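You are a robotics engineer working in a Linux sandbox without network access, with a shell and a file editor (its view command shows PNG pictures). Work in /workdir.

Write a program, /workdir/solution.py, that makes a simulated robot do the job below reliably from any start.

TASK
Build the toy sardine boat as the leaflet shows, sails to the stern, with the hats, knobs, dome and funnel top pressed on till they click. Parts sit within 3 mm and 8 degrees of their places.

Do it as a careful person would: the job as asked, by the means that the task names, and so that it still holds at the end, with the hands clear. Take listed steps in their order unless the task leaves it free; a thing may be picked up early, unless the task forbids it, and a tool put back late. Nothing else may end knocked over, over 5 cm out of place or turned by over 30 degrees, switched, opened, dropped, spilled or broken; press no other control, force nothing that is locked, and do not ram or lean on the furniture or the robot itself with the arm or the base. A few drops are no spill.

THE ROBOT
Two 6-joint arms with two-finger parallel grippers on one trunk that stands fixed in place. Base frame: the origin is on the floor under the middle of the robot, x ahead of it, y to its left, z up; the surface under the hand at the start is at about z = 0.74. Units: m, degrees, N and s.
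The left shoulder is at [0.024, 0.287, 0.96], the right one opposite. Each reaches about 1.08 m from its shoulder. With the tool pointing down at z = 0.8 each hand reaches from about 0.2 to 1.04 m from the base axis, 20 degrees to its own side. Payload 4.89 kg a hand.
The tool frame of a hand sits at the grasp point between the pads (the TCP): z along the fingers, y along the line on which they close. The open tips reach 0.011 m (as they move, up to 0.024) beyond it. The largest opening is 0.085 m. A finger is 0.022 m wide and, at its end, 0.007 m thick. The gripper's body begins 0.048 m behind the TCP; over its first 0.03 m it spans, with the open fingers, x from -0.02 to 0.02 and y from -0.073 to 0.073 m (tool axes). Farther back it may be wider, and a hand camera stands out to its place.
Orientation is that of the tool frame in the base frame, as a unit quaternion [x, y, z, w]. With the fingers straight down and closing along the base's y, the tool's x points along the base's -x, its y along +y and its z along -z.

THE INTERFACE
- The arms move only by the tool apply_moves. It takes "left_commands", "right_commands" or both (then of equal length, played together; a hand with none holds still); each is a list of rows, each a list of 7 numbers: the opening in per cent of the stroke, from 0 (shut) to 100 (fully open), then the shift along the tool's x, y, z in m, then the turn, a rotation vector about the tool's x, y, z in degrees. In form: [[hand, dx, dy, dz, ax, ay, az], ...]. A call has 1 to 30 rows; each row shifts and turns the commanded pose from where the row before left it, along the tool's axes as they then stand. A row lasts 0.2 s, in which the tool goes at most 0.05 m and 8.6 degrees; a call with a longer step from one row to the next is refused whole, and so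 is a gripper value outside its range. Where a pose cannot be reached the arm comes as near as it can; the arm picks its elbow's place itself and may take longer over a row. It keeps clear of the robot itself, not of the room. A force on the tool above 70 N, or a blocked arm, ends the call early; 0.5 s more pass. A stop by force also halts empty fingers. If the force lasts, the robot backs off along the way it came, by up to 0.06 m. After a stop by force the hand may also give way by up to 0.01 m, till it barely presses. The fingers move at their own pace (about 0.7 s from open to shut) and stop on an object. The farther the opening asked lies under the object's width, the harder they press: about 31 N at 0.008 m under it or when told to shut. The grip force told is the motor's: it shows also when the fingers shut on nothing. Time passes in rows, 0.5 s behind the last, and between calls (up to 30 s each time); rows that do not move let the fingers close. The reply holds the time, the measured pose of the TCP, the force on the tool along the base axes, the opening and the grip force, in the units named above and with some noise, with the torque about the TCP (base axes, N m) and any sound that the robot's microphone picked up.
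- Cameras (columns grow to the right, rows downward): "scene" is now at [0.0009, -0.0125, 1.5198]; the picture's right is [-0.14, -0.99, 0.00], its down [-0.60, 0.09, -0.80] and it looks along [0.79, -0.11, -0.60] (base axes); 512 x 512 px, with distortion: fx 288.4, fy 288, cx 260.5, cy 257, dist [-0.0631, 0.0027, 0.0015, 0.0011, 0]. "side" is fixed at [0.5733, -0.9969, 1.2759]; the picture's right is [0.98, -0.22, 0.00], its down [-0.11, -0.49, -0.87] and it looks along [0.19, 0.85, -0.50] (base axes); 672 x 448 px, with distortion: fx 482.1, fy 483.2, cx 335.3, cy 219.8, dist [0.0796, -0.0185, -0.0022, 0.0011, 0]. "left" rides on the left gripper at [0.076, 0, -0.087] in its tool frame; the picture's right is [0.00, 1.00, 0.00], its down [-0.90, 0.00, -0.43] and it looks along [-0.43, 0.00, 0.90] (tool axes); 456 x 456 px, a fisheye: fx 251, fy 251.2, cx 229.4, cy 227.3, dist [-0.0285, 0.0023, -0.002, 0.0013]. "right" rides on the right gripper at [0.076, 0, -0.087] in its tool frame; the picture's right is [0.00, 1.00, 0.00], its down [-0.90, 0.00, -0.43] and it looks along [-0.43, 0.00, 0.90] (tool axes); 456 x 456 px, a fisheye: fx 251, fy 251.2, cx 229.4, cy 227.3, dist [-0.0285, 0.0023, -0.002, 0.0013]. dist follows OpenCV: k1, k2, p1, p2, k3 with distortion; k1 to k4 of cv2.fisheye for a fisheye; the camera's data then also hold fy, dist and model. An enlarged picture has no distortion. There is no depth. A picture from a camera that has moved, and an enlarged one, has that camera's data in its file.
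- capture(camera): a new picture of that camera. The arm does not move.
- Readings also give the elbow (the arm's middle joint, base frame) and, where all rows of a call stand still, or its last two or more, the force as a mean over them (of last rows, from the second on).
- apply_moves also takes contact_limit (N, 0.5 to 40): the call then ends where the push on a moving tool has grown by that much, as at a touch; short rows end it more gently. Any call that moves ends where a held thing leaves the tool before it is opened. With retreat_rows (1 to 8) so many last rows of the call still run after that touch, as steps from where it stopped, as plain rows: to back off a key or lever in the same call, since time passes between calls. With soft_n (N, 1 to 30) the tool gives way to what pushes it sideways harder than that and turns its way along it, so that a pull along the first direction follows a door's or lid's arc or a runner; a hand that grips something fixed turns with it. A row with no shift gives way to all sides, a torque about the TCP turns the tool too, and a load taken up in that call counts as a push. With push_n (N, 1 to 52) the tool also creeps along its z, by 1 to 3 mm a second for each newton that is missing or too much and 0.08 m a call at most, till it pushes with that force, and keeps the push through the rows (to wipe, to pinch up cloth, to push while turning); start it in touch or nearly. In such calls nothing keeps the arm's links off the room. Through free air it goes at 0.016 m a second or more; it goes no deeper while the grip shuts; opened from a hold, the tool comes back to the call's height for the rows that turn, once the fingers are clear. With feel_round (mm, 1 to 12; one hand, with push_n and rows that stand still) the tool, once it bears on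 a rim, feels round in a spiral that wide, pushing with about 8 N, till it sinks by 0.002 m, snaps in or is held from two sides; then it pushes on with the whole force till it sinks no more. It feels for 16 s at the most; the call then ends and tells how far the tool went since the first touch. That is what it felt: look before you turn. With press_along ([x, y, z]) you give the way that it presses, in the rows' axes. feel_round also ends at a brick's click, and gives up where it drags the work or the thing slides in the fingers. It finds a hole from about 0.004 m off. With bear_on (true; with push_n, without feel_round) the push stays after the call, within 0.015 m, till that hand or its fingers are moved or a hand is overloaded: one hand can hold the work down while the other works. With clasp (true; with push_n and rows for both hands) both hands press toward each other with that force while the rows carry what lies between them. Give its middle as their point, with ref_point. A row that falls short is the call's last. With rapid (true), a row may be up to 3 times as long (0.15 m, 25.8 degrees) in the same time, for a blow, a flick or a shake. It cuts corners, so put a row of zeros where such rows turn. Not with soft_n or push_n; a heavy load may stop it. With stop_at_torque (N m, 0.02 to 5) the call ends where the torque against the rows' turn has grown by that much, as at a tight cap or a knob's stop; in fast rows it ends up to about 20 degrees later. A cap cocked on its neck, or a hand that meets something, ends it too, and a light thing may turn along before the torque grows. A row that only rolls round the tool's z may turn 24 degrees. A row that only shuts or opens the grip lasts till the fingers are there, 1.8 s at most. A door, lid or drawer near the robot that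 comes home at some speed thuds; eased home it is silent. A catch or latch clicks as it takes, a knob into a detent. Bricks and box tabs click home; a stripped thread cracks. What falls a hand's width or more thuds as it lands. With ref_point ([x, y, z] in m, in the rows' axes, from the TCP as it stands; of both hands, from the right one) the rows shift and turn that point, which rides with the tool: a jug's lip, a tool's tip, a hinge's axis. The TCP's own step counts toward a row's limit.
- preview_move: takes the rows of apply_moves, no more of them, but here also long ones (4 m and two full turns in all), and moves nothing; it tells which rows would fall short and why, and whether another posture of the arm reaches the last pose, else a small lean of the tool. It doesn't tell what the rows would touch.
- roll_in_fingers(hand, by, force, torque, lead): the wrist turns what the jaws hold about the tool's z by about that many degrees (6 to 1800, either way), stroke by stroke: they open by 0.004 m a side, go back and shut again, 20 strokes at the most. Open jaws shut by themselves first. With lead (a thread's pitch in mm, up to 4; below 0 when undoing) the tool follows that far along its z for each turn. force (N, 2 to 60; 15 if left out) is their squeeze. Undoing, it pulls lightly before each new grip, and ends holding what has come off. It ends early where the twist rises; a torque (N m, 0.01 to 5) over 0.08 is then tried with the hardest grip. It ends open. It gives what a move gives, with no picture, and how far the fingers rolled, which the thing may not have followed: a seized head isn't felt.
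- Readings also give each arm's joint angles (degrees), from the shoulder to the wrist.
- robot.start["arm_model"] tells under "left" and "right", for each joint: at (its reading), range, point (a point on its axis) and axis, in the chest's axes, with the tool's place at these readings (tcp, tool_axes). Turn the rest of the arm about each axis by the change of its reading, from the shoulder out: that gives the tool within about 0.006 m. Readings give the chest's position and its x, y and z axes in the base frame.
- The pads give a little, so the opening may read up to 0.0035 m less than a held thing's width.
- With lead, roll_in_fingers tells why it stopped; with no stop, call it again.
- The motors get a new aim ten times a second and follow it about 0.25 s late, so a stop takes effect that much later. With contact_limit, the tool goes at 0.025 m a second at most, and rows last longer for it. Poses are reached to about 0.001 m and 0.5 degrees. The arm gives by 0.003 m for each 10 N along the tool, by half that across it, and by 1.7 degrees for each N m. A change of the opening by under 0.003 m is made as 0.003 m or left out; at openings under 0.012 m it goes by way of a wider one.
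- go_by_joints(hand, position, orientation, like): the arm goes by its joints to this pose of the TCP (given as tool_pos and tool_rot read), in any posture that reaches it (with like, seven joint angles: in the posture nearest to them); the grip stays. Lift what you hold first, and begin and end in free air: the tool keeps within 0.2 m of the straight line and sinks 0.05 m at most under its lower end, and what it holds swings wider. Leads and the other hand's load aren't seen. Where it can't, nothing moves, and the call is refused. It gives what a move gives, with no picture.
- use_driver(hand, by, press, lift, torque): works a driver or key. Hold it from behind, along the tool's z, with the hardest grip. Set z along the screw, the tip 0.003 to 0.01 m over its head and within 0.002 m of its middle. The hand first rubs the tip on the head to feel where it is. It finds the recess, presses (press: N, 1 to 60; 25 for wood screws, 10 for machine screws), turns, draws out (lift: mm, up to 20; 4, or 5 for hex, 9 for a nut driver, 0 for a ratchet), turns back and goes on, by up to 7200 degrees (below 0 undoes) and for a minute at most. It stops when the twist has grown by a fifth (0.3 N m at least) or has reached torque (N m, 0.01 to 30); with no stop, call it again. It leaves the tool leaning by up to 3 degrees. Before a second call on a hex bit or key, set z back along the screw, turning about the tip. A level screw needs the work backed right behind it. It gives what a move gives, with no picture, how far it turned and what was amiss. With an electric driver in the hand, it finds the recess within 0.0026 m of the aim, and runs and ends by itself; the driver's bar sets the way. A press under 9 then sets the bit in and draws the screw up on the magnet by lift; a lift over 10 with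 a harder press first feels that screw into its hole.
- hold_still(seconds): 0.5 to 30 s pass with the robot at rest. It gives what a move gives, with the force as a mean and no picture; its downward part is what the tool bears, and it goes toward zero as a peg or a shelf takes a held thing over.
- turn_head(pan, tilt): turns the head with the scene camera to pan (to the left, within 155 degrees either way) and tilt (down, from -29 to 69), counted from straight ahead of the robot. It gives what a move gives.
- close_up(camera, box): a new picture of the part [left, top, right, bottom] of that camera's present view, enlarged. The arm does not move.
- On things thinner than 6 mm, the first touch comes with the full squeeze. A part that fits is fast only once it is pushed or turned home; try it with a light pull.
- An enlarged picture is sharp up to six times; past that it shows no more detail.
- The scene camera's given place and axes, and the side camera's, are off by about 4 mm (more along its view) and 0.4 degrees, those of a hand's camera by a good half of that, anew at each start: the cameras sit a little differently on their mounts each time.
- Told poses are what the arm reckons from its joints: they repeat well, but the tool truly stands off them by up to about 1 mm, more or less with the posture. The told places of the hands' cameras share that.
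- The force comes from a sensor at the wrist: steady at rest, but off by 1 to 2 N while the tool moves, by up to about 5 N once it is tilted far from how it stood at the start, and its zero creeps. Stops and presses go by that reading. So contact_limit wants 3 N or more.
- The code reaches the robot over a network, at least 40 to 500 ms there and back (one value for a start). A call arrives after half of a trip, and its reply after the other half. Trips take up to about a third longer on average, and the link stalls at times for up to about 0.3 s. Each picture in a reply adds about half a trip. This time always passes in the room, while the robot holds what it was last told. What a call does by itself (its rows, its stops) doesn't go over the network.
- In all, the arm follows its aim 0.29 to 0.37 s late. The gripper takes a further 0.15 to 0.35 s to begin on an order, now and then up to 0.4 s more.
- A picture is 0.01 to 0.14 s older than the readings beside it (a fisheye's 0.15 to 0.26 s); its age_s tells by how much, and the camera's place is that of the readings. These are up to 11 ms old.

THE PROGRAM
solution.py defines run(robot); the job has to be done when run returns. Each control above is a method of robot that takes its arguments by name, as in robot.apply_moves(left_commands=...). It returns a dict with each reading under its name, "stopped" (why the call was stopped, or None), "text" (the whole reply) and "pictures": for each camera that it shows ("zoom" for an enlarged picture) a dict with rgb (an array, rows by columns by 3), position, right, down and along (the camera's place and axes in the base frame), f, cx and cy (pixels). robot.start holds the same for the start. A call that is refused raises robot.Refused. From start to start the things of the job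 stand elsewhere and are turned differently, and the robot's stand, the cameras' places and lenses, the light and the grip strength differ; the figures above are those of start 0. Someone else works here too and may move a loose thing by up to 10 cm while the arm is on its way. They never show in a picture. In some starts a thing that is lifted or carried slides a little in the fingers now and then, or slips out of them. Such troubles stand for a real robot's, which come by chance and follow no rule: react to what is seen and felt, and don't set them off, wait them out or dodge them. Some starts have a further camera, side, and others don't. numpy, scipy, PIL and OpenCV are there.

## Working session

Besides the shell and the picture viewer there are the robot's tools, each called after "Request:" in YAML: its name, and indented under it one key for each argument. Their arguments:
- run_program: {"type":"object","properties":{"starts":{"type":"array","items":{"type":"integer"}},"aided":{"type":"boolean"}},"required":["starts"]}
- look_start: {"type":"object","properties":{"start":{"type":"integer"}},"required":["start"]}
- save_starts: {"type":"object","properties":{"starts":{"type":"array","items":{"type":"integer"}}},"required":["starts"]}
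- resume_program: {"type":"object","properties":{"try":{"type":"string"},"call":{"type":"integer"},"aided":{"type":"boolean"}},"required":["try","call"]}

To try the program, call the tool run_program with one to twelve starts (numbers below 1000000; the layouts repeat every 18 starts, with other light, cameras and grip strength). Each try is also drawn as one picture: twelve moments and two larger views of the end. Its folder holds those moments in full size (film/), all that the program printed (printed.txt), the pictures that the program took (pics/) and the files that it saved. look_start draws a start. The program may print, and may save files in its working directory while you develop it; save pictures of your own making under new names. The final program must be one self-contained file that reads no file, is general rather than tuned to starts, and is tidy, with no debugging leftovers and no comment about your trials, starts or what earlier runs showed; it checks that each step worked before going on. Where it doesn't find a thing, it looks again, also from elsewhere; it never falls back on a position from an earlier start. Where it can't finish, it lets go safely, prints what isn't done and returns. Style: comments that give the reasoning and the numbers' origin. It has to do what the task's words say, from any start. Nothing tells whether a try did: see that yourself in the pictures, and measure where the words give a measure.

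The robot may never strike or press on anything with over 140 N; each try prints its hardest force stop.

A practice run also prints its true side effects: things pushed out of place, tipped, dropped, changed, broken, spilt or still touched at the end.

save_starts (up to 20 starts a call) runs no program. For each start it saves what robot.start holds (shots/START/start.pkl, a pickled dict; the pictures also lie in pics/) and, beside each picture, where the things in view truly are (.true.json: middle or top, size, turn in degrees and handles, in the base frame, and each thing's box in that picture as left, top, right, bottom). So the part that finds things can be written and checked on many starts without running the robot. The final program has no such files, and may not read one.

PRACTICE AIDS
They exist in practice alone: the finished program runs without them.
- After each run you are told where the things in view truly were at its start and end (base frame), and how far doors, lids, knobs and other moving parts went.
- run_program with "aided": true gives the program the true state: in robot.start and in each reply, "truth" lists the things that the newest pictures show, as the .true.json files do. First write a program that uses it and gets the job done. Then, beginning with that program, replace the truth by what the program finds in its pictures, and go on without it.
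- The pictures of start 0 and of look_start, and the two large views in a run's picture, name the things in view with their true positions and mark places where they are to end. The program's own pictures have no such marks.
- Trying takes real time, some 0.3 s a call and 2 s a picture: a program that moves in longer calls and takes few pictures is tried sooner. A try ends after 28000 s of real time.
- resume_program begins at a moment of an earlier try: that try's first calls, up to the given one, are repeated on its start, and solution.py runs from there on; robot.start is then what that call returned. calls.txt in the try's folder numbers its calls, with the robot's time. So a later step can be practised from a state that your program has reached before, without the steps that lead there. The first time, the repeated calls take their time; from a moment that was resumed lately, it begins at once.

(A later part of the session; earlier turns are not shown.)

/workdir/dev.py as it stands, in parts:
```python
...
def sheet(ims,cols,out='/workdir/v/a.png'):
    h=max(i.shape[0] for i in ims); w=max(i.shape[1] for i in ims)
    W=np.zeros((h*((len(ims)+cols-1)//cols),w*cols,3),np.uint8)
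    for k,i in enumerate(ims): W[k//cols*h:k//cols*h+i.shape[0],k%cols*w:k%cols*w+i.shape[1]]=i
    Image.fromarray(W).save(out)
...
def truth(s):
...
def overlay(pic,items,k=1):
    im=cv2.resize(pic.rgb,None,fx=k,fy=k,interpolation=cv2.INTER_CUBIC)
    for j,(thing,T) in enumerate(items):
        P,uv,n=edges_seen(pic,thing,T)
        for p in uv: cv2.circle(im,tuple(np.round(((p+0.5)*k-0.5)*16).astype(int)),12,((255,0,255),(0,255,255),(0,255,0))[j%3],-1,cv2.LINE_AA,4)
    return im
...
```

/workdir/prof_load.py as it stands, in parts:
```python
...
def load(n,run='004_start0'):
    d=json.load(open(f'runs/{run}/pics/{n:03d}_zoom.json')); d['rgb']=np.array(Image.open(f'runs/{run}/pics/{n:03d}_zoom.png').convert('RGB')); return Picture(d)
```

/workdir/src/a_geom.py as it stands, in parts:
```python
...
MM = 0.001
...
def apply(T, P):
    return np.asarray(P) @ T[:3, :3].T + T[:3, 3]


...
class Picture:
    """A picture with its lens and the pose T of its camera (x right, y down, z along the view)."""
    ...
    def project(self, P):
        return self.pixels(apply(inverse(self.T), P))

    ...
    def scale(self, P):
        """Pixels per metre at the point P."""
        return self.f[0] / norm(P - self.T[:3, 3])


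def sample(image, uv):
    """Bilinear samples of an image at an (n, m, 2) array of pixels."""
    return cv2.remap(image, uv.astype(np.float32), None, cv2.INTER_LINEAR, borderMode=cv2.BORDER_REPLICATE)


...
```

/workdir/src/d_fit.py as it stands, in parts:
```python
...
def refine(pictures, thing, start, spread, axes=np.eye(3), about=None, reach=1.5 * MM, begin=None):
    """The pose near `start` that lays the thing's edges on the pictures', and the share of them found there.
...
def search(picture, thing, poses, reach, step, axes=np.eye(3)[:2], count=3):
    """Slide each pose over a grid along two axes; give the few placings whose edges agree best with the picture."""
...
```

```bash
cd /workdir; cat lib2.py; cat solution.py | head -80; cat summ.txt | head -70; ls shots/0 shots/0/pics start0/pics
```

```text
import pickle
LOG=[]
MOUNT = pose((0.0758, 0, -0.0869), turn('y', -25.48) @ turn('z', 90))
def aim(p, heading, pitch=0.0):
    return pose(p, turn('z', heading) @ turn('y', -pitch) @ np.diag([-1.0, 1.0, -1.0]))
def between(A,B,step=0.045,deg=8):
    d=gap(A,B); n=max(1,int(np.ceil(max(norm(d[:3])/step,np.degrees(norm(d[3:]))/deg))))
    return [nudged(A,d*(i+1)/n) for i in range(n)]
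class H:
    def __init__(s,robot,side):
        s.robot,s.side=robot,side; s.X=np.eye(4); s.bias=np.zeros(3); s.take(robot.start); s.g=min(100,s.open/0.00085)
        s.lens=pickle.loads(bytes.fromhex(LENS))
    def take(s,r):
        s.r=r; s.T=pose(np.array(r[s.side+'_tool_pos'])+s.bias,Rotation.from_quat(r[s.side+'_tool_rot']).as_matrix()); s.open=r[s.side+'_opening']; s.F=np.array(r[s.side+'_ft_force'])
        ex=[l for l in r['text'].split('\n') if l.split(':')[0] not in r and 'joints allow' not in l]
        if ex or r['stopped']: print('   >>',r['stopped'],ex)
    def go(s,*path,step=0.045,deg=8,still=0,**kw):
        Ts=[s.T]
        for T in path: Ts+=between(Ts[-1],T,step,deg)
        for T in Ts[1:]:
            q=ik(s.side,T[:3,3],T[:3,:3]); assert q is not None and q[3]>15 and abs(q[6])<170,(T[:3,3],q)
        rows=[]
        for A,B in zip(Ts,Ts[1:]):
            D=inverse(A)@B; rows.append([float(s.g),*D[:3,3].tolist(),*Rotation.from_matrix(D[:3,:3]).as_rotvec(degrees=True).tolist()])
        rows+=[[float(s.g)]+[0.]*6]*still
        for i in range(0,len(rows),30):
            r=s.robot.apply_moves(**{s.side+'_commands':rows[i:i+30]},**kw); s.take(r)
            if r['stopped']: return r
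        assert kw or norm(s.T[:3,3]-Ts[-1][:3,3])<0.01,'fell short'
        return r
    def settle(s,T,n=2):
        for _ in range(n):
            d=gap(s.T,T)
            if norm(d[:3])<0.0002 and norm(d[3:])<0.002: break
            s.go(T)
    def shot(s,X,size,name=''):
        c=Picture(dict(s.lens,rgb=np.zeros((456,456,3)))); c.T=s.T@MOUNT@s.X
        uv=c.project(np.array(X)); half=max(38,c.scale(np.array(X))*size/2)
        box=np.clip(np.r_[uv-half,uv+half],0,456).round().astype(int).tolist()
        z=s.robot.close_up(camera=s.side,box=box)['pictures']['zoom']
        LOG.append(dict(name=name,side=s.side,pic=z,p=s.T[:3,3],R=s.T[:3,:3],open=s.open,q=s.r[s.side+'_joint angles'],X=s.X))
        return Picture(z,s.X)
    def up(s,h): return shifted(s.T,[0,0,max(0,h-s.T[2,3])])
    def view(s,X,T,size,name,h=0.97):
        s.go(s.up(h),shifted(T,[0,0,max(0,h-T[2,3])]),T,still=1); return s.shot(X,size,name)
    def park(s): s.go(s.up(0.99),aim([0.5,0.55 if s.side=='left' else -0.55,1.03],0))
def save(): pickle.dump(LOG,open('log.pkl','wb'))
LENS= '8004952c010000000000007d94288c08706f736974696f6e945d9428473fe00b780346dc5d473fc226809d495183473ff26e2eb1c432ca658c057269676874945d942847bf1a36e2eb1c432d473ff0000000000000473f4a36e2eb1c432d658c04646f776e945d9428473fecdd2f1a9fbe7747bf2a36e2eb1c432d473fdba0f9096bb98c658c05616c6f6e67945d9428473fdba0f9096bb98c473f4a36e2eb1c432d47bfecdd2f1a9fbe77658c01669447406f6000000000008c0263789447406caccccccccccd8c0263799447406c69999999999a8c0266799447406f6666666666668c0464697374945d942847bf9d2f1a9fbe76c9473f62d77318fc504847bf60624dd2f1a9fc473f554c985f06f694658c056d6f64656c948c0766697368657965948c056167655f7394473fc9374bc6a7ef9e752e'
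import functools
import itertools

import cv2
import numpy as np
from scipy import ndimage
from scipy.optimize import linear_sum_assignment
from scipy.spatial import ConvexHull, cKDTree
from scipy.spatial.transform import Rotation

MM = 0.001
UP = np.array([0.0, 0.0, 1.0])


# ---------------------------------------------------------------------------
# Poses (4 x 4 matrices) and cameras
# ---------------------------------------------------------------------------

def pose(p=(0, 0, 0), R=None):
    T = np.eye(4)
    T[:3, 3] = p
    if R is not None:
        T[:3, :3] = R
    return T


def turn(axis, degrees):
    return Rotation.from_euler(axis, degrees, degrees=True).as_matrix()


def level(x, y, z, yaw=0.0):
    return pose((x, y, z), turn('z', yaw))


def inverse(T):
    return pose(-T[:3, :3].T @ T[:3, 3], T[:3, :3].T)


def apply(T, P):
    return np.asarray(P) @ T[:3, :3].T + T[:3, 3]


def shifted(T, d):
    return pose(T[:3, 3] + d, T[:3, :3])


def nudged(T, d, about=None):
    """T shifted by d[:3] and turned by the rotation vector d[3:] (outer axes, about its origin or `about`)."""
    R = cv2.Rodrigues(np.array(d[3:], float))[0]
    about = T[:3, 3] if about is None else about
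    return pose(about + R @ (T[:3, 3] - about) + d[:3], R @ T[:3, :3])


def gap(A, B):
    """The nudge that takes A to B."""
    return np.r_[B[:3, 3] - A[:3, 3], Rotation.from_matrix(B[:3, :3] @ A[:3, :3].T).as_rotvec()]


def norm(v):
    return np.linalg.norm(v, axis=-1)


def unit(v):
    return v / (norm(v)[..., None] + 1e-12)


def wrap(degrees, period=360.0):
    return (degrees + period / 2) % period - period / 2


def yaw_of(T):
    return np.degrees(np.arctan2(T[1, 0], T[0, 0]))


def tilt_of(T):
    return np.degrees(np.arccos(np.clip(T[2, 2], -1, 1)))


class Picture:
    """A picture with its lens and the pose T of its camera (x right, y down, z along the view)."""
=== start 0 [0.5772, 0.1411, 1.065] [0.0, 1.0, 0.0, 0.0] [0.6064, -0.3793, 1.0693] [0.001, 1.0, -0.001, 0.0] [0.0001, 0.0, 0.9598] [1.0, -0.0004, 0.0] [-8.2, 37.1] ['scene', 'right', 'left', 'side'] [('scene', (512, 512), 288.4), ('right', (456, 456), 251.0), ('left', (456, 456), 251.0), ('side', (448, 672), 482.1)]
    boat hull [0.863, -0.107, 0.805] [0.4, 0.124, 0.13] 82.0 0 [0.74, 0.87]
    boat cabin [0.729, 0.347, 0.752] [0.072, 0.054, 0.024] -113.0 0 [0.74, 0.764]
    boat wheelhouse [0.661, 0.097, 0.751] [0.064, 0.048, 0.022] 71.0 0 [0.74, 0.762]
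    wheelhouse roof [0.894, 0.432, 0.744] [0.076, 0.056, 0.008] 19.0 0 [0.74, 0.748]
    boat funnel [0.998, 0.005, 0.753] [0.022, 0.022, 0.026] 25.0 0 [0.74, 0.766]
    red boat lamp [0.711, -0.015, 0.749] [0.015, 0.015, 0.019] -17.0 0 [0.74, 0.759]
    green boat lamp [0.69, -0.321, 0.749] [0.015, 0.015, 0.019] 142.0 0 [0.74, 0.759]
    boat lifebuoy [0.68, -0.27, 0.744] [0.033, 0.033, 0.009] -89.0 0 [0.74, 0.749]
    sardine block [0.738, -0.147, 0.749] [0.03, 0.05, 0.019] -7.0 0 [0.74, 0.759]
    sardine block [0.717, -0.418, 0.749] [0.03, 0.05, 0.019] 18.0 0 [0.74, 0.759]
    toy skipper [0.654, -0.565, 0.764] [0.021, 0.021, 0.048] 73.0 0 [0.74, 0.788]
    toy deckhand [0.866, -0.541, 0.764] [0.021, 0.021, 0.048] 128.0 0 [0.74, 0.788]
    main sail [0.866, -0.419, 0.844] [0.113, 0.012, 0.187] 171.0 2 [0.749, 0.939]
    mizzen sail [0.896, 0.172, 0.82] [0.063, 0.012, 0.137] 180.0 1 [0.751, 0.889]
    funnel top [0.744, 0.068, 0.746] [0.024, 0.024, 0.012] 173.0 0 [0.74, 0.751]
    radar dome [0.706, -0.065, 0.751] [0.019, 0.019, 0.022] -72.0 0 [0.74, 0.761]
=== start 1 [0.5441, 0.1353, 1.0514] [0.0, 1.0, 0.0, 0.0] [0.5287, -0.2745, 1.1126] [0.0, 1.0, 0.0, 0.0] [0.0001, -0.0001, 0.9599] [1.0, -0.0004, 0.0] [-1.8, 50.2] ['scene', 'right', 'left', 'side'] [('scene', (512, 512), 253.3), ('right', (456, 456), 251.0), ('left', (456, 456), 251.0), ('side', (448, 672), 485.5)]
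    boat hull [0.925, -0.091, 0.805] [0.4, 0.124, 0.13] -83.0 0 [0.74, 0.87]
    boat cabin [0.708, 0.332, 0.752] [0.072, 0.054, 0.024] 102.0 0 [0.74, 0.764]
    boat wheelhouse [0.921, 0.407, 0.751] [0.064, 0.048, 0.022] -106.0 0 [0.74, 0.762]
    wheelhouse roof [0.722, 0.124, 0.744] [0.076, 0.056, 0.008] 42.0 0 [0.74, 0.748]
    boat funnel [0.777, 0.364, 0.753] [0.022, 0.022, 0.026] -176.0 0 [0.74, 0.766]
    red boat lamp [0.988, 0.199, 0.749] [0.015, 0.015, 0.019] 94.0 0 [0.74, 0.759]
    green boat lamp [0.689, -0.168, 0.749] [0.015, 0.015, 0.019] 4.0 0 [0.74, 0.759]
    boat lifebuoy [0.746, -0.251, 0.744] [0.033, 0.033, 0.009] 68.0 0 [0.74, 0.749]
    sardine block [0.746, -0.022, 0.749] [0.03, 0.05, 0.019] 101.0 0 [0.74, 0.759]
    sardine block [0.644, -0.263, 0.749] [0.03, 0.05, 0.019] 85.0 0 [0.74, 0.759]
    toy skipper [0.855, -0.557, 0.764] [0.021, 0.021, 0.048] 147.0 0 [0.74, 0.788]
    toy deckhand [0.675, -0.551, 0.764] [0.021, 0.021, 0.048] 44.0 0 [0.74, 0.788]
    main sail [0.805, -0.368, 0.844] [0.113, 0.012, 0.187] -161.0 2 [0.749, 0.939]
    mizzen sail [0.856, 0.271, 0.82] [0.063, 0.012, 0.137] 172.0 1 [0.751, 0.889]
    funnel top [0.718, 0.416, 0.746] [0.024, 0.024, 0.012] -116.0 0 [0.74, 0.751]
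    radar dome [0.793, 0.199, 0.751] [0.019, 0.019, 0.022] -70.0 0 [0.74, 0.761]
=== start 2 [0.5162, 0.2926, 1.0873] [0.0, 1.0, 0.0, 0.0] [0.5331, -0.1705, 1.1019] [-0.001, 1.0, 0.0, 0.0] [-0.0001, 0.0001, 0.9601] [1.0, -0.0004, 0.0] [12.8, 34.7] ['scene', 'right', 'left', 'side'] [('scene', (512, 512), 290.0), ('right', (456, 456), 251.0), ('left', (456, 456), 251.0), ('side', (448, 672), 477.2)]
    boat hull [0.905, 0.232, 0.805] [0.4, 0.124, 0.13] 92.0 0 [0.74, 0.87]
    boat cabin [0.674, 0.704, 0.752] [0.072, 0.054, 0.024] 74.0 0 [0.74, 0.764]
    boat wheelhouse [0.983, 0.598, 0.751] [0.064, 0.048, 0.022] -141.0 0 [0.74, 0.762]
    wheelhouse roof [0.788, 0.605, 0.744] [0.076, 0.056, 0.008] 21.0 0 [0.74, 0.748]
    boat funnel [0.751, 0.201, 0.753] [0.022, 0.022, 0.026] -106.0 0 [0.74, 0.766]
    red boat lamp [0.762, 0.51, 0.749] [0.015, 0.015, 0.019] 144.0 0 [0.74, 0.759]
    green boat lamp [0.71, 0.035, 0.749] [0.015, 0.015, 0.019] 115.0 0 [0.74, 0.759]
    boat lifebuoy [0.736, 0.415, 0.744] [0.033, 0.033, 0.009] 64.0 0 [0.74, 0.749]
    sardine block [0.974, -0.088, 0.749] [0.03, 0.05, 0.019] -83.0 0 [0.74, 0.759]
    sardine block [0.774, 0.283, 0.749] [0.03, 0.05, 0.019] 12.0 0 [0.74, 0.759]
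    toy skipper [0.673, -0.02, 0.764] [0.021, 0.021, 0.048] -117.0 0 [0.74, 0.788]
    toy deckhand [1.005, -0.013, 0.764] [0.021, 0.021, 0.048] 160.0 0 [0.74, 0.788]
    main sail [0.864, -0.107, 0.844] [0.113, 0.012, 0.187] 175.0 2 [0.749, 0.939]
    mizzen sail [0.863, 0.493, 0.82] [0.063, 0.012, 0.137] 176.0 1 [0.751, 0.889]
    funnel top [0.654, 0.491, 0.746] [0.024, 0.024, 0.012] -120.0 0 [0.74, 0.751]
    radar dome [0.746, 0.153, 0.751] [0.019, 0.019, 0.022] 20.0 0 [0.74, 0.761]
=== start 3 [0.5298, 0.1834, 1.0614] [0.001, 1.0, 0.0, 0.0] [0.6368, -0.3784, 1.0823] [0.0, 1.0, -0.001, 0.001] [-0.0, -0.0001, 0.96] [1.0, -0.0004, 0.0] [4.2, 52.0] ['scene', 'right', 'left', 'side'] [('scene', (512, 512), 247.2), ('right', (456, 456), 251.0), ('left', (456, 456), 251.0), ('side', (448, 672), 545.8)]
    boat hull [0.888, 0.025, 0.805] [0.4, 0.124, 0.13] -89.0 0 [0.74, 0.87]
    boat cabin [0.707, 0.128, 0.752] [0.072, 0.054, 0.024] 107.0 0 [0.74, 0.764]
    boat wheelhouse [1.009, 0.388, 0.751] [0.064, 0.048, 0.022] 171.0 0 [0.74, 0.762]
    wheelhouse roof [0.873, 0.449, 0.744] [0.076, 0.056, 0.008] -142.0 0 [0.74, 0.748]
    boat funnel [0.757, 0.265, 0.753] [0.022, 0.022, 0.026] 158.0 0 [0.74, 0.766]
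    red boat lamp [0.675, -0.049, 0.749] [0.015, 0.015, 0.019] -149.0 0 [0.74, 0.759]
    green boat lamp [0.741, -0.301, 0.749] [0.015, 0.015, 0.019] -166.0 0 [0.74, 0.759]
    boat lifebuoy [0.724, -0.093, 0.744] [0.033, 0.033, 0.009] -25.0 0 [0.74, 0.749]
    sardine block [0.988, -0.272, 0.749] [0.03, 0.05, 0.019] -11.0 0 [0.74, 0.759]
    sardine block [0.686, -0.311, 0.749] [0.03, 0.05, 0.019] 100.0 0 [0.74, 0.759]
    toy skipper [0.658, -0.189, 0.764] [0.021, 0.021, 0.048] 71.0 0 [0.74, 0.788]
    toy deckhand [0.745, -0.369, 0.764] [0.021, 0.021, 0.048] -28.0 0 [0.74, 0.788]
    main sail [0.875, -0.321, 0.844] [0.113, 0.012, 0.187] 173.0 2 [0.749, 0.939]
    mizzen sail [0.823, 0.336, 0.82] [0.063, 0.012, 0.137] 170.0 1 [0.751, 0.889]
    funnel top [0.91, 0.288, 0.746] [0.024, 0.024, 0.012] -135.0 0 [0.74, 0.751]
    radar dome [0.74, 0.036, 0.751] [0.019, 0.019, 0.022] -176.0 0 [0.74, 0.761]
=== start 4 [0.6186, 0.3064, 1.1034] [0.0, 1.0, 0.0, 0.0] [0.5286, -0.1863, 1.03] [0.0, 1.0, 0.0, 0.0] [0.0, -0.0001, 0.9601] [1.0, -0.0004, 0.0] [0.7, 47.0] ['scene', 'right', 'left', 'side'] [('scene', (512, 512), 280.0), ('right', (456, 456), 251.0), ('left', (456, 456), 251.0), ('side', (448, 672), 512.3)]
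    boat hull [0.872, -0.046, 0.805] [0.4, 0.124, 0.13] -92.0 0 [0.74, 0.87]
shots/0:
pics
start.pkl

shots/0/pics:
000_left.json
000_left.png
000_left.true.json
000_right.json
000_right.png
000_right.true.json
000_scene.json
000_scene.png
000_scene.true.json
000_side.json
000_side.png
000_side.true.json

start0/pics:
000_left.json
000_left.png
000_right.json
000_right.png
000_scene.json
000_scene.png
000_side.json
000_side.png
```

View /workdir/start0/pics/000_scene.png

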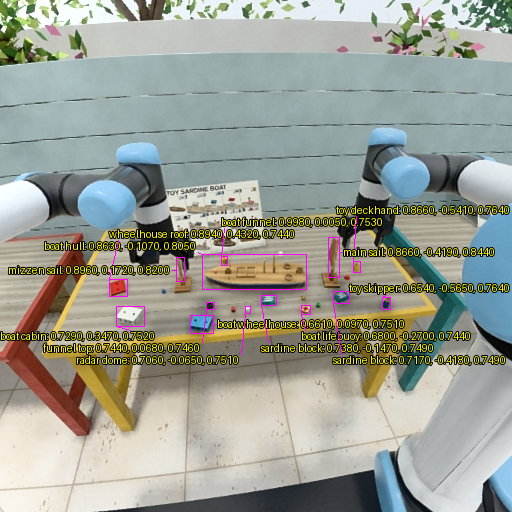

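```bash
cd /workdir; tail -45 solution.py | cut -c1-220; cat > t2.py <<'E'
exec(open('dev.py').read())
L=pickle.load(open('runs/014_start180/log.pkl','rb'))
for l in L: print(l['name'],l['pic']['rgb'].shape,l['pic']['f'],l['pic']['cx'],l['pic']['cy'],l['pic'].get('model'))
sheet([l['pic']['rgb'] for l in L if l['name'] in('tile','wide')],3)
E
python3 t2.py
```

```text
        for T in path: Ts+=between(Ts[-1],T,step,deg)
        for T in Ts[1:]:
            q=ik(s.side,T[:3,3],T[:3,:3]); assert q is not None and q[3]>15 and abs(q[6])<170,(T[:3,3],q)
        rows=[]
        for A,B in zip(Ts,Ts[1:]):
            D=inverse(A)@B; rows.append([float(s.g),*D[:3,3].tolist(),*Rotation.from_matrix(D[:3,:3]).as_rotvec(degrees=True).tolist()])
        rows+=[[float(s.g)]+[0.]*6]*still
        for i in range(0,len(rows),30):
            r=s.robot.apply_moves(**{s.side+'_commands':rows[i:i+30]},**kw); s.take(r)
            if r['stopped']: return r
        assert kw or norm(s.T[:3,3]-Ts[-1][:3,3])<0.01,'fell short'
        return r
    def settle(s,T,n=2):
        for _ in range(n):
            d=gap(s.T,T)
            if norm(d[:3])<0.0002 and norm(d[3:])<0.002: break
            s.go(T)
    def shot(s,X,size,name=''):
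        c=Picture(dict(s.lens,rgb=np.zeros((456,456,3)))); c.T=s.T@MOUNT@s.X
        uv=c.project(np.array(X)); half=max(38,c.scale(np.array(X))*size/2)
        box=np.clip(np.r_[uv-half,uv+half],0,456).round().astype(int).tolist()
        z=s.robot.close_up(camera=s.side,box=box)['pictures']['zoom']
        LOG.append(dict(name=name,side=s.side,pic=z,p=s.T[:3,3],R=s.T[:3,:3],open=s.open,q=s.r[s.side+'_joint angles'],X=s.X))
        return Picture(z,s.X)
    def up(s,h): return shifted(s.T,[0,0,max(0,h-s.T[2,3])])
    def view(s,X,T,size,name,h=0.97):
        s.go(s.up(h),shifted(T,[0,0,max(0,h-T[2,3])]),T,still=1); return s.shot(X,size,name)
    def park(s): s.go(s.up(0.99),aim([0.5,0.55 if s.side=='left' else -0.55,1.03],0))
def save(): pickle.dump(LOG,open('log.pkl','wb'))
LENS= '8004952c010000000000007d94288c08706f736974696f6e945d9428473fe00b780346dc5d473fc226809d495183473ff26e2eb1c432ca658c057269676874945d942847bf1a36e2eb1c432d473ff0000000000000473f4a36e2eb1c432d658c04646f776e945d9428473
def run(robot):
    hs=[H(robot,s) for s in ('left','right')]
    def zoom(cam,box,name,**k):
        z=robot.close_up(camera=cam,box=[int(b) for b in box])['pictures']['zoom']; LOG.append(dict(name=name,cam=cam,pic=z,**k)); return z
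    for h,s in zip(hs,(1,-1)):
        h.go(h.up(1.0),aim([0.42,0.6*s,1.0],0),still=2)
        for box in ((65,220,185,340),(274,220,394,340)): zoom(h.side,box,'pad',open=h.open,T=h.T)
    robot.turn_head(pan=0,tilt=42)
    p=robot.capture(camera='scene')['pictures']['scene']; LOG.append(dict(name='wide',pic=p)); P=Picture(p)
    for y in np.arange(0.72,-0.62,-0.33):
        X=np.array([0.8,y,0.76]); uv=P.project(X); half=max(43,P.scale(X)*0.21)
        zoom('scene',np.r_[uv-half,uv+half].round(),'tile')
    X=np.array([1.0,0.05,0.85]); uv=P.project(X); half=P.scale(X)*0.45
    zoom('scene',np.r_[uv-half,uv+half].round(),'back')
    save()
pad (456, 456, 3) 665.4 574.8 42.3 None
pad (456, 456, 3) 664.9 -119.9 42.3 None
pad (456, 456, 3) 665.4 574.8 42.3 None
pad (456, 456, 3) 664.9 -119.9 42.3 None
wide (512, 512, 3) 282.1 260.5 257.0 radial
tile (512, 512, 3) 1461.0 1220.0 224.9 None
tile (512, 512, 3) 1370.2 747.8 226.6 None
tile (512, 512, 3) 1326.1 329.7 227.8 None
tile (512, 512, 3) 1355.6 -79.5 229.7 None
tile (512, 512, 3) 1433.4 -529.9 228.1 None
back (512, 512, 3) 664.5 286.2 361.3 None
```

View /workdir/v/a.png

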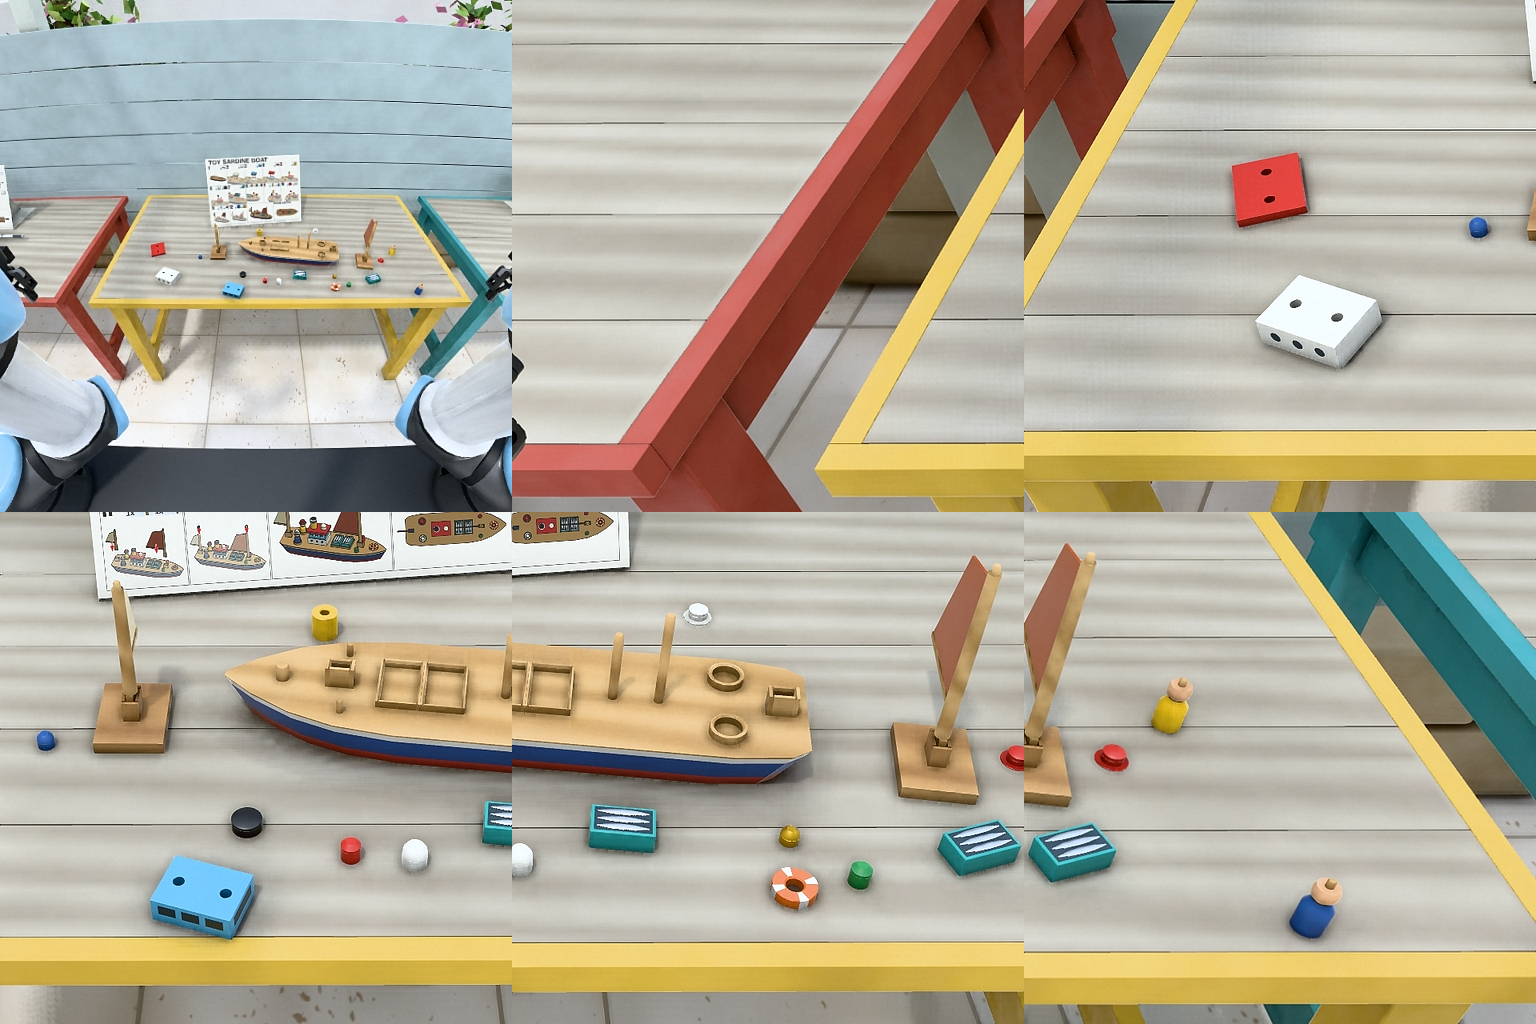

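```bash
cd /workdir; cat > src/e_find.py <<'E'


# ---------------------------------------------------------------------------
# Finding things by their paint
# ---------------------------------------------------------------------------

def stitched(tiles, correction=None):
    """One picture from enlarged ones that a camera took without moving."""
    f = np.mean([tile['f'] for tile in tiles])
    corners = [(np.array([[0, 0], tile['rgb'].shape[1::-1]]) - (tile['cx'], tile['cy'])) * f / tile['f'] for tile in tiles]
    low, high = np.min(corners, axis=(0, 1)), np.max(corners, axis=(0, 1))
    size = tuple((high - low).astype(int))
    total, weights = 0, 1e-6
    for tile, (corner, _) in zip(tiles, corners):
        warp = np.column_stack([np.eye(2) * f / tile['f'], corner - low])
        inner = ndimage.distance_transform_cdt(np.pad(np.ones(tile['rgb'].shape[:2]), 1))[1:-1, 1:-1]
        weight = cv2.warpAffine(inner.astype(np.float32) ** 2, warp, size)[..., None]
        total = total + weight * cv2.warpAffine(tile['rgb'], warp, size, flags=cv2.INTER_CUBIC,
                                                borderMode=cv2.BORDER_REPLICATE)
        weights = weights + weight
    rgb = np.where(weights > 0.5, total / weights, np.median(tiles[len(tiles) // 2]['rgb'], axis=(0, 1)))
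    return Picture(dict(tiles[0], rgb=np.round(rgb).astype(np.uint8), f=f, fy=f, cx=-low[0], cy=-low[1]), correction)


def silhouette(picture, thing, T, painted_only=True):
    """The pixels that the thing covers, as a mask over a window of the picture and that window's corner."""
    outlines = [picture.project(apply(T, corners)) for corners, _, painted in thing.shape.solids
                if painted or not painted_only]
    pad = 6 * MM * picture.scale(T[:3, 3]) + 2
    low = np.clip(np.vstack(outlines).min(axis=0) - pad, 0, picture.size - 1).astype(int)
    high = np.clip(np.vstack(outlines).max(axis=0) + pad, low + 1, picture.size).astype(int)
    mask = np.zeros((high - low)[::-1], np.uint8)
    for uv in outlines:
        cv2.fillConvexPoly(mask, cv2.convexHull(np.round((uv - low) * 16).astype(np.int32)), 1, shift=4)
    return mask > 0, low
E
cat > t2.py <<'E'
exec(open('dev.py').read())
import collections
S=collections.defaultdict(list); ims=[]
for s in range(180,189):
    L=pickle.load(open(f'runs/014_start{s}/log.pkl','rb'))
    pic=stitched([l['pic'] for l in L if l['name']=='tile'])
    hull,parts=truth(s)
    g=np.stack(np.meshgrid(np.linspace(.66,1.05,30),hull.T[1,3]+np.linspace(-.55,.55,60),[TABLE]),-1).reshape(1,-1,3)
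    bg=np.median(sample(pic.rgb,pic.project(g))[0],0)
    lab=cv2.cvtColor(np.clip(pic.rgb/bg*np.array([.7,.7,.7]),0,1).astype(np.float32),cv2.COLOR_RGB2Lab)
    print(s,bg,pic.size,hull.T[:2,3])
    items=[]
    for p in parts+[parts[15].holder,parts[16].holder,hull]:
        if p.T is None: continue
        T=search(pic,p,[p.T],0.012,0.001)[0]; T,sup=refine([pic],p,T,(3,3,.01,.01,.01,3),reach=2*MM)
        m,low=silhouette(pic,p,T); m=cv2.erode(m.astype(np.uint8),np.ones((3,3)))>0
        px=lab[low[1]:low[1]+m.shape[0],low[0]:low[0]+m.shape[1]][m]
        if len(px)==0: continue
        c=np.median(px,0); S[p.name].append((c[0],np.hypot(*c[1:]),np.degrees(np.arctan2(c[2],c[1])),sup,*(T[:2,3]-p.T[:2,3])*1e3)); items.append((p,T))
    if s in(181,185): ims.append(overlay(pic,items)[:,300:2100])
for k,v in S.items():
    v=np.array(v); print(f'{k:22s}',*[f'{n} {v[:,i].min():.2f}..{v[:,i].max():.2f}' if n=='s' else f'{n} {v[:,i].min():.0f}..{v[:,i].max():.0f}' for i,n in enumerate('LChsxy')],sep=' | ')
sheet(ims,1)
E
time python3 t2.py
```

```text
180 [194. 188. 177.] [2169  536] [ 0.86 -0.11]
181 [194. 183. 169.] [2165  531] [ 0.93 -0.09]
182 [195. 188. 180.] [2175  533] [0.91 0.23]
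183 [211.  194.  182.5] [2174  538] [0.89 0.03]
184 [205. 183. 163.] [2154  527] [ 0.87 -0.05]
185 [185. 162. 139.] [2173  536] [0.93 0.04]
186 [186. 168. 144.] [2178  535] [0.89 0.07]
187 [232. 215. 198.] [2178  536] [0.95 0.14]
188 [167. 159. 143.] [2182  535] [0.9  0.12]
cabin                  | L 84..98 | C 6..12 | h -152..-98 | s 0.79..0.98 | x -8..6 | y -9..8
wheelhouse             | L 69..77 | C 31..40 | h -116..-100 | s 0.74..1.00 | x -10..7 | y -9..10
roof                   | L 49..52 | C 52..69 | h 26..32 | s 0.83..1.00 | x -9..7 | y -8..8
funnel                 | L 50..63 | C 48..56 | h 92..93 | s 0.84..0.98 | x -8..9 | y -8..9
radar dome             | L 83..91 | C 5..9 | h -108..-98 | s 0.60..0.76 | x -7..7 | y -6..8
funnel top             | L 15..25 | C 4..9 | h -90..-80 | s 0.94..0.99 | x -9..7 | y -7..9
aft sardine block      | L 39..48 | C 18..23 | h -145..-116 | s 0.78..0.98 | x -6..9 | y -7..10
fore sardine block     | L 41..52 | C 18..23 | h -147..-121 | s 0.86..0.98 | x -7..7 | y -6..13
lifebuoy               | L 63..68 | C 27..44 | h 47..55 | s 0.78..0.85 | x -6..8 | y -7..8
green lamp             | L 38..52 | C 36..42 | h 146..153 | s 0.91..0.97 | x -5..8 | y -6..9
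red lamp               | L 31..43 | C 47..54 | h 30..36 | s 0.91..0.95 | x -6..7 | y -7..9
skipper                | L 30..33 | C 40..45 | h -75..-73 | s 0.74..0.86 | x -6..8 | y -7..13
deckhand               | L 63..71 | C 59..68 | h 92..93 | s 0.73..0.84 | x -6..9 | y -7..11
mizzen sail            | L 58..79 | C 7..24 | h 83..115 | s 0.70..0.82 | x -8..9 | y -8..8
main sail              | L 35..66 | C 20..49 | h 43..83 | s 0.55..0.77 | x -14..9 | y -5..11
mizzen sail's holder   | L 53..56 | C 23..28 | h 73..76 | s 0.73..0.89 | x -9..7 | y -8..8
main sail's holder     | L 57..60 | C 24..30 | h 74..77 | s 0.77..0.93 | x -9..7 | y -5..11
hull                   | L 67..71 | C 22..28 | h 80..82 | s 0.67..0.87 | x -9..9 | y -6..9
real	0m6.865s
user	0m7.628s
sys	0m0.255s
```

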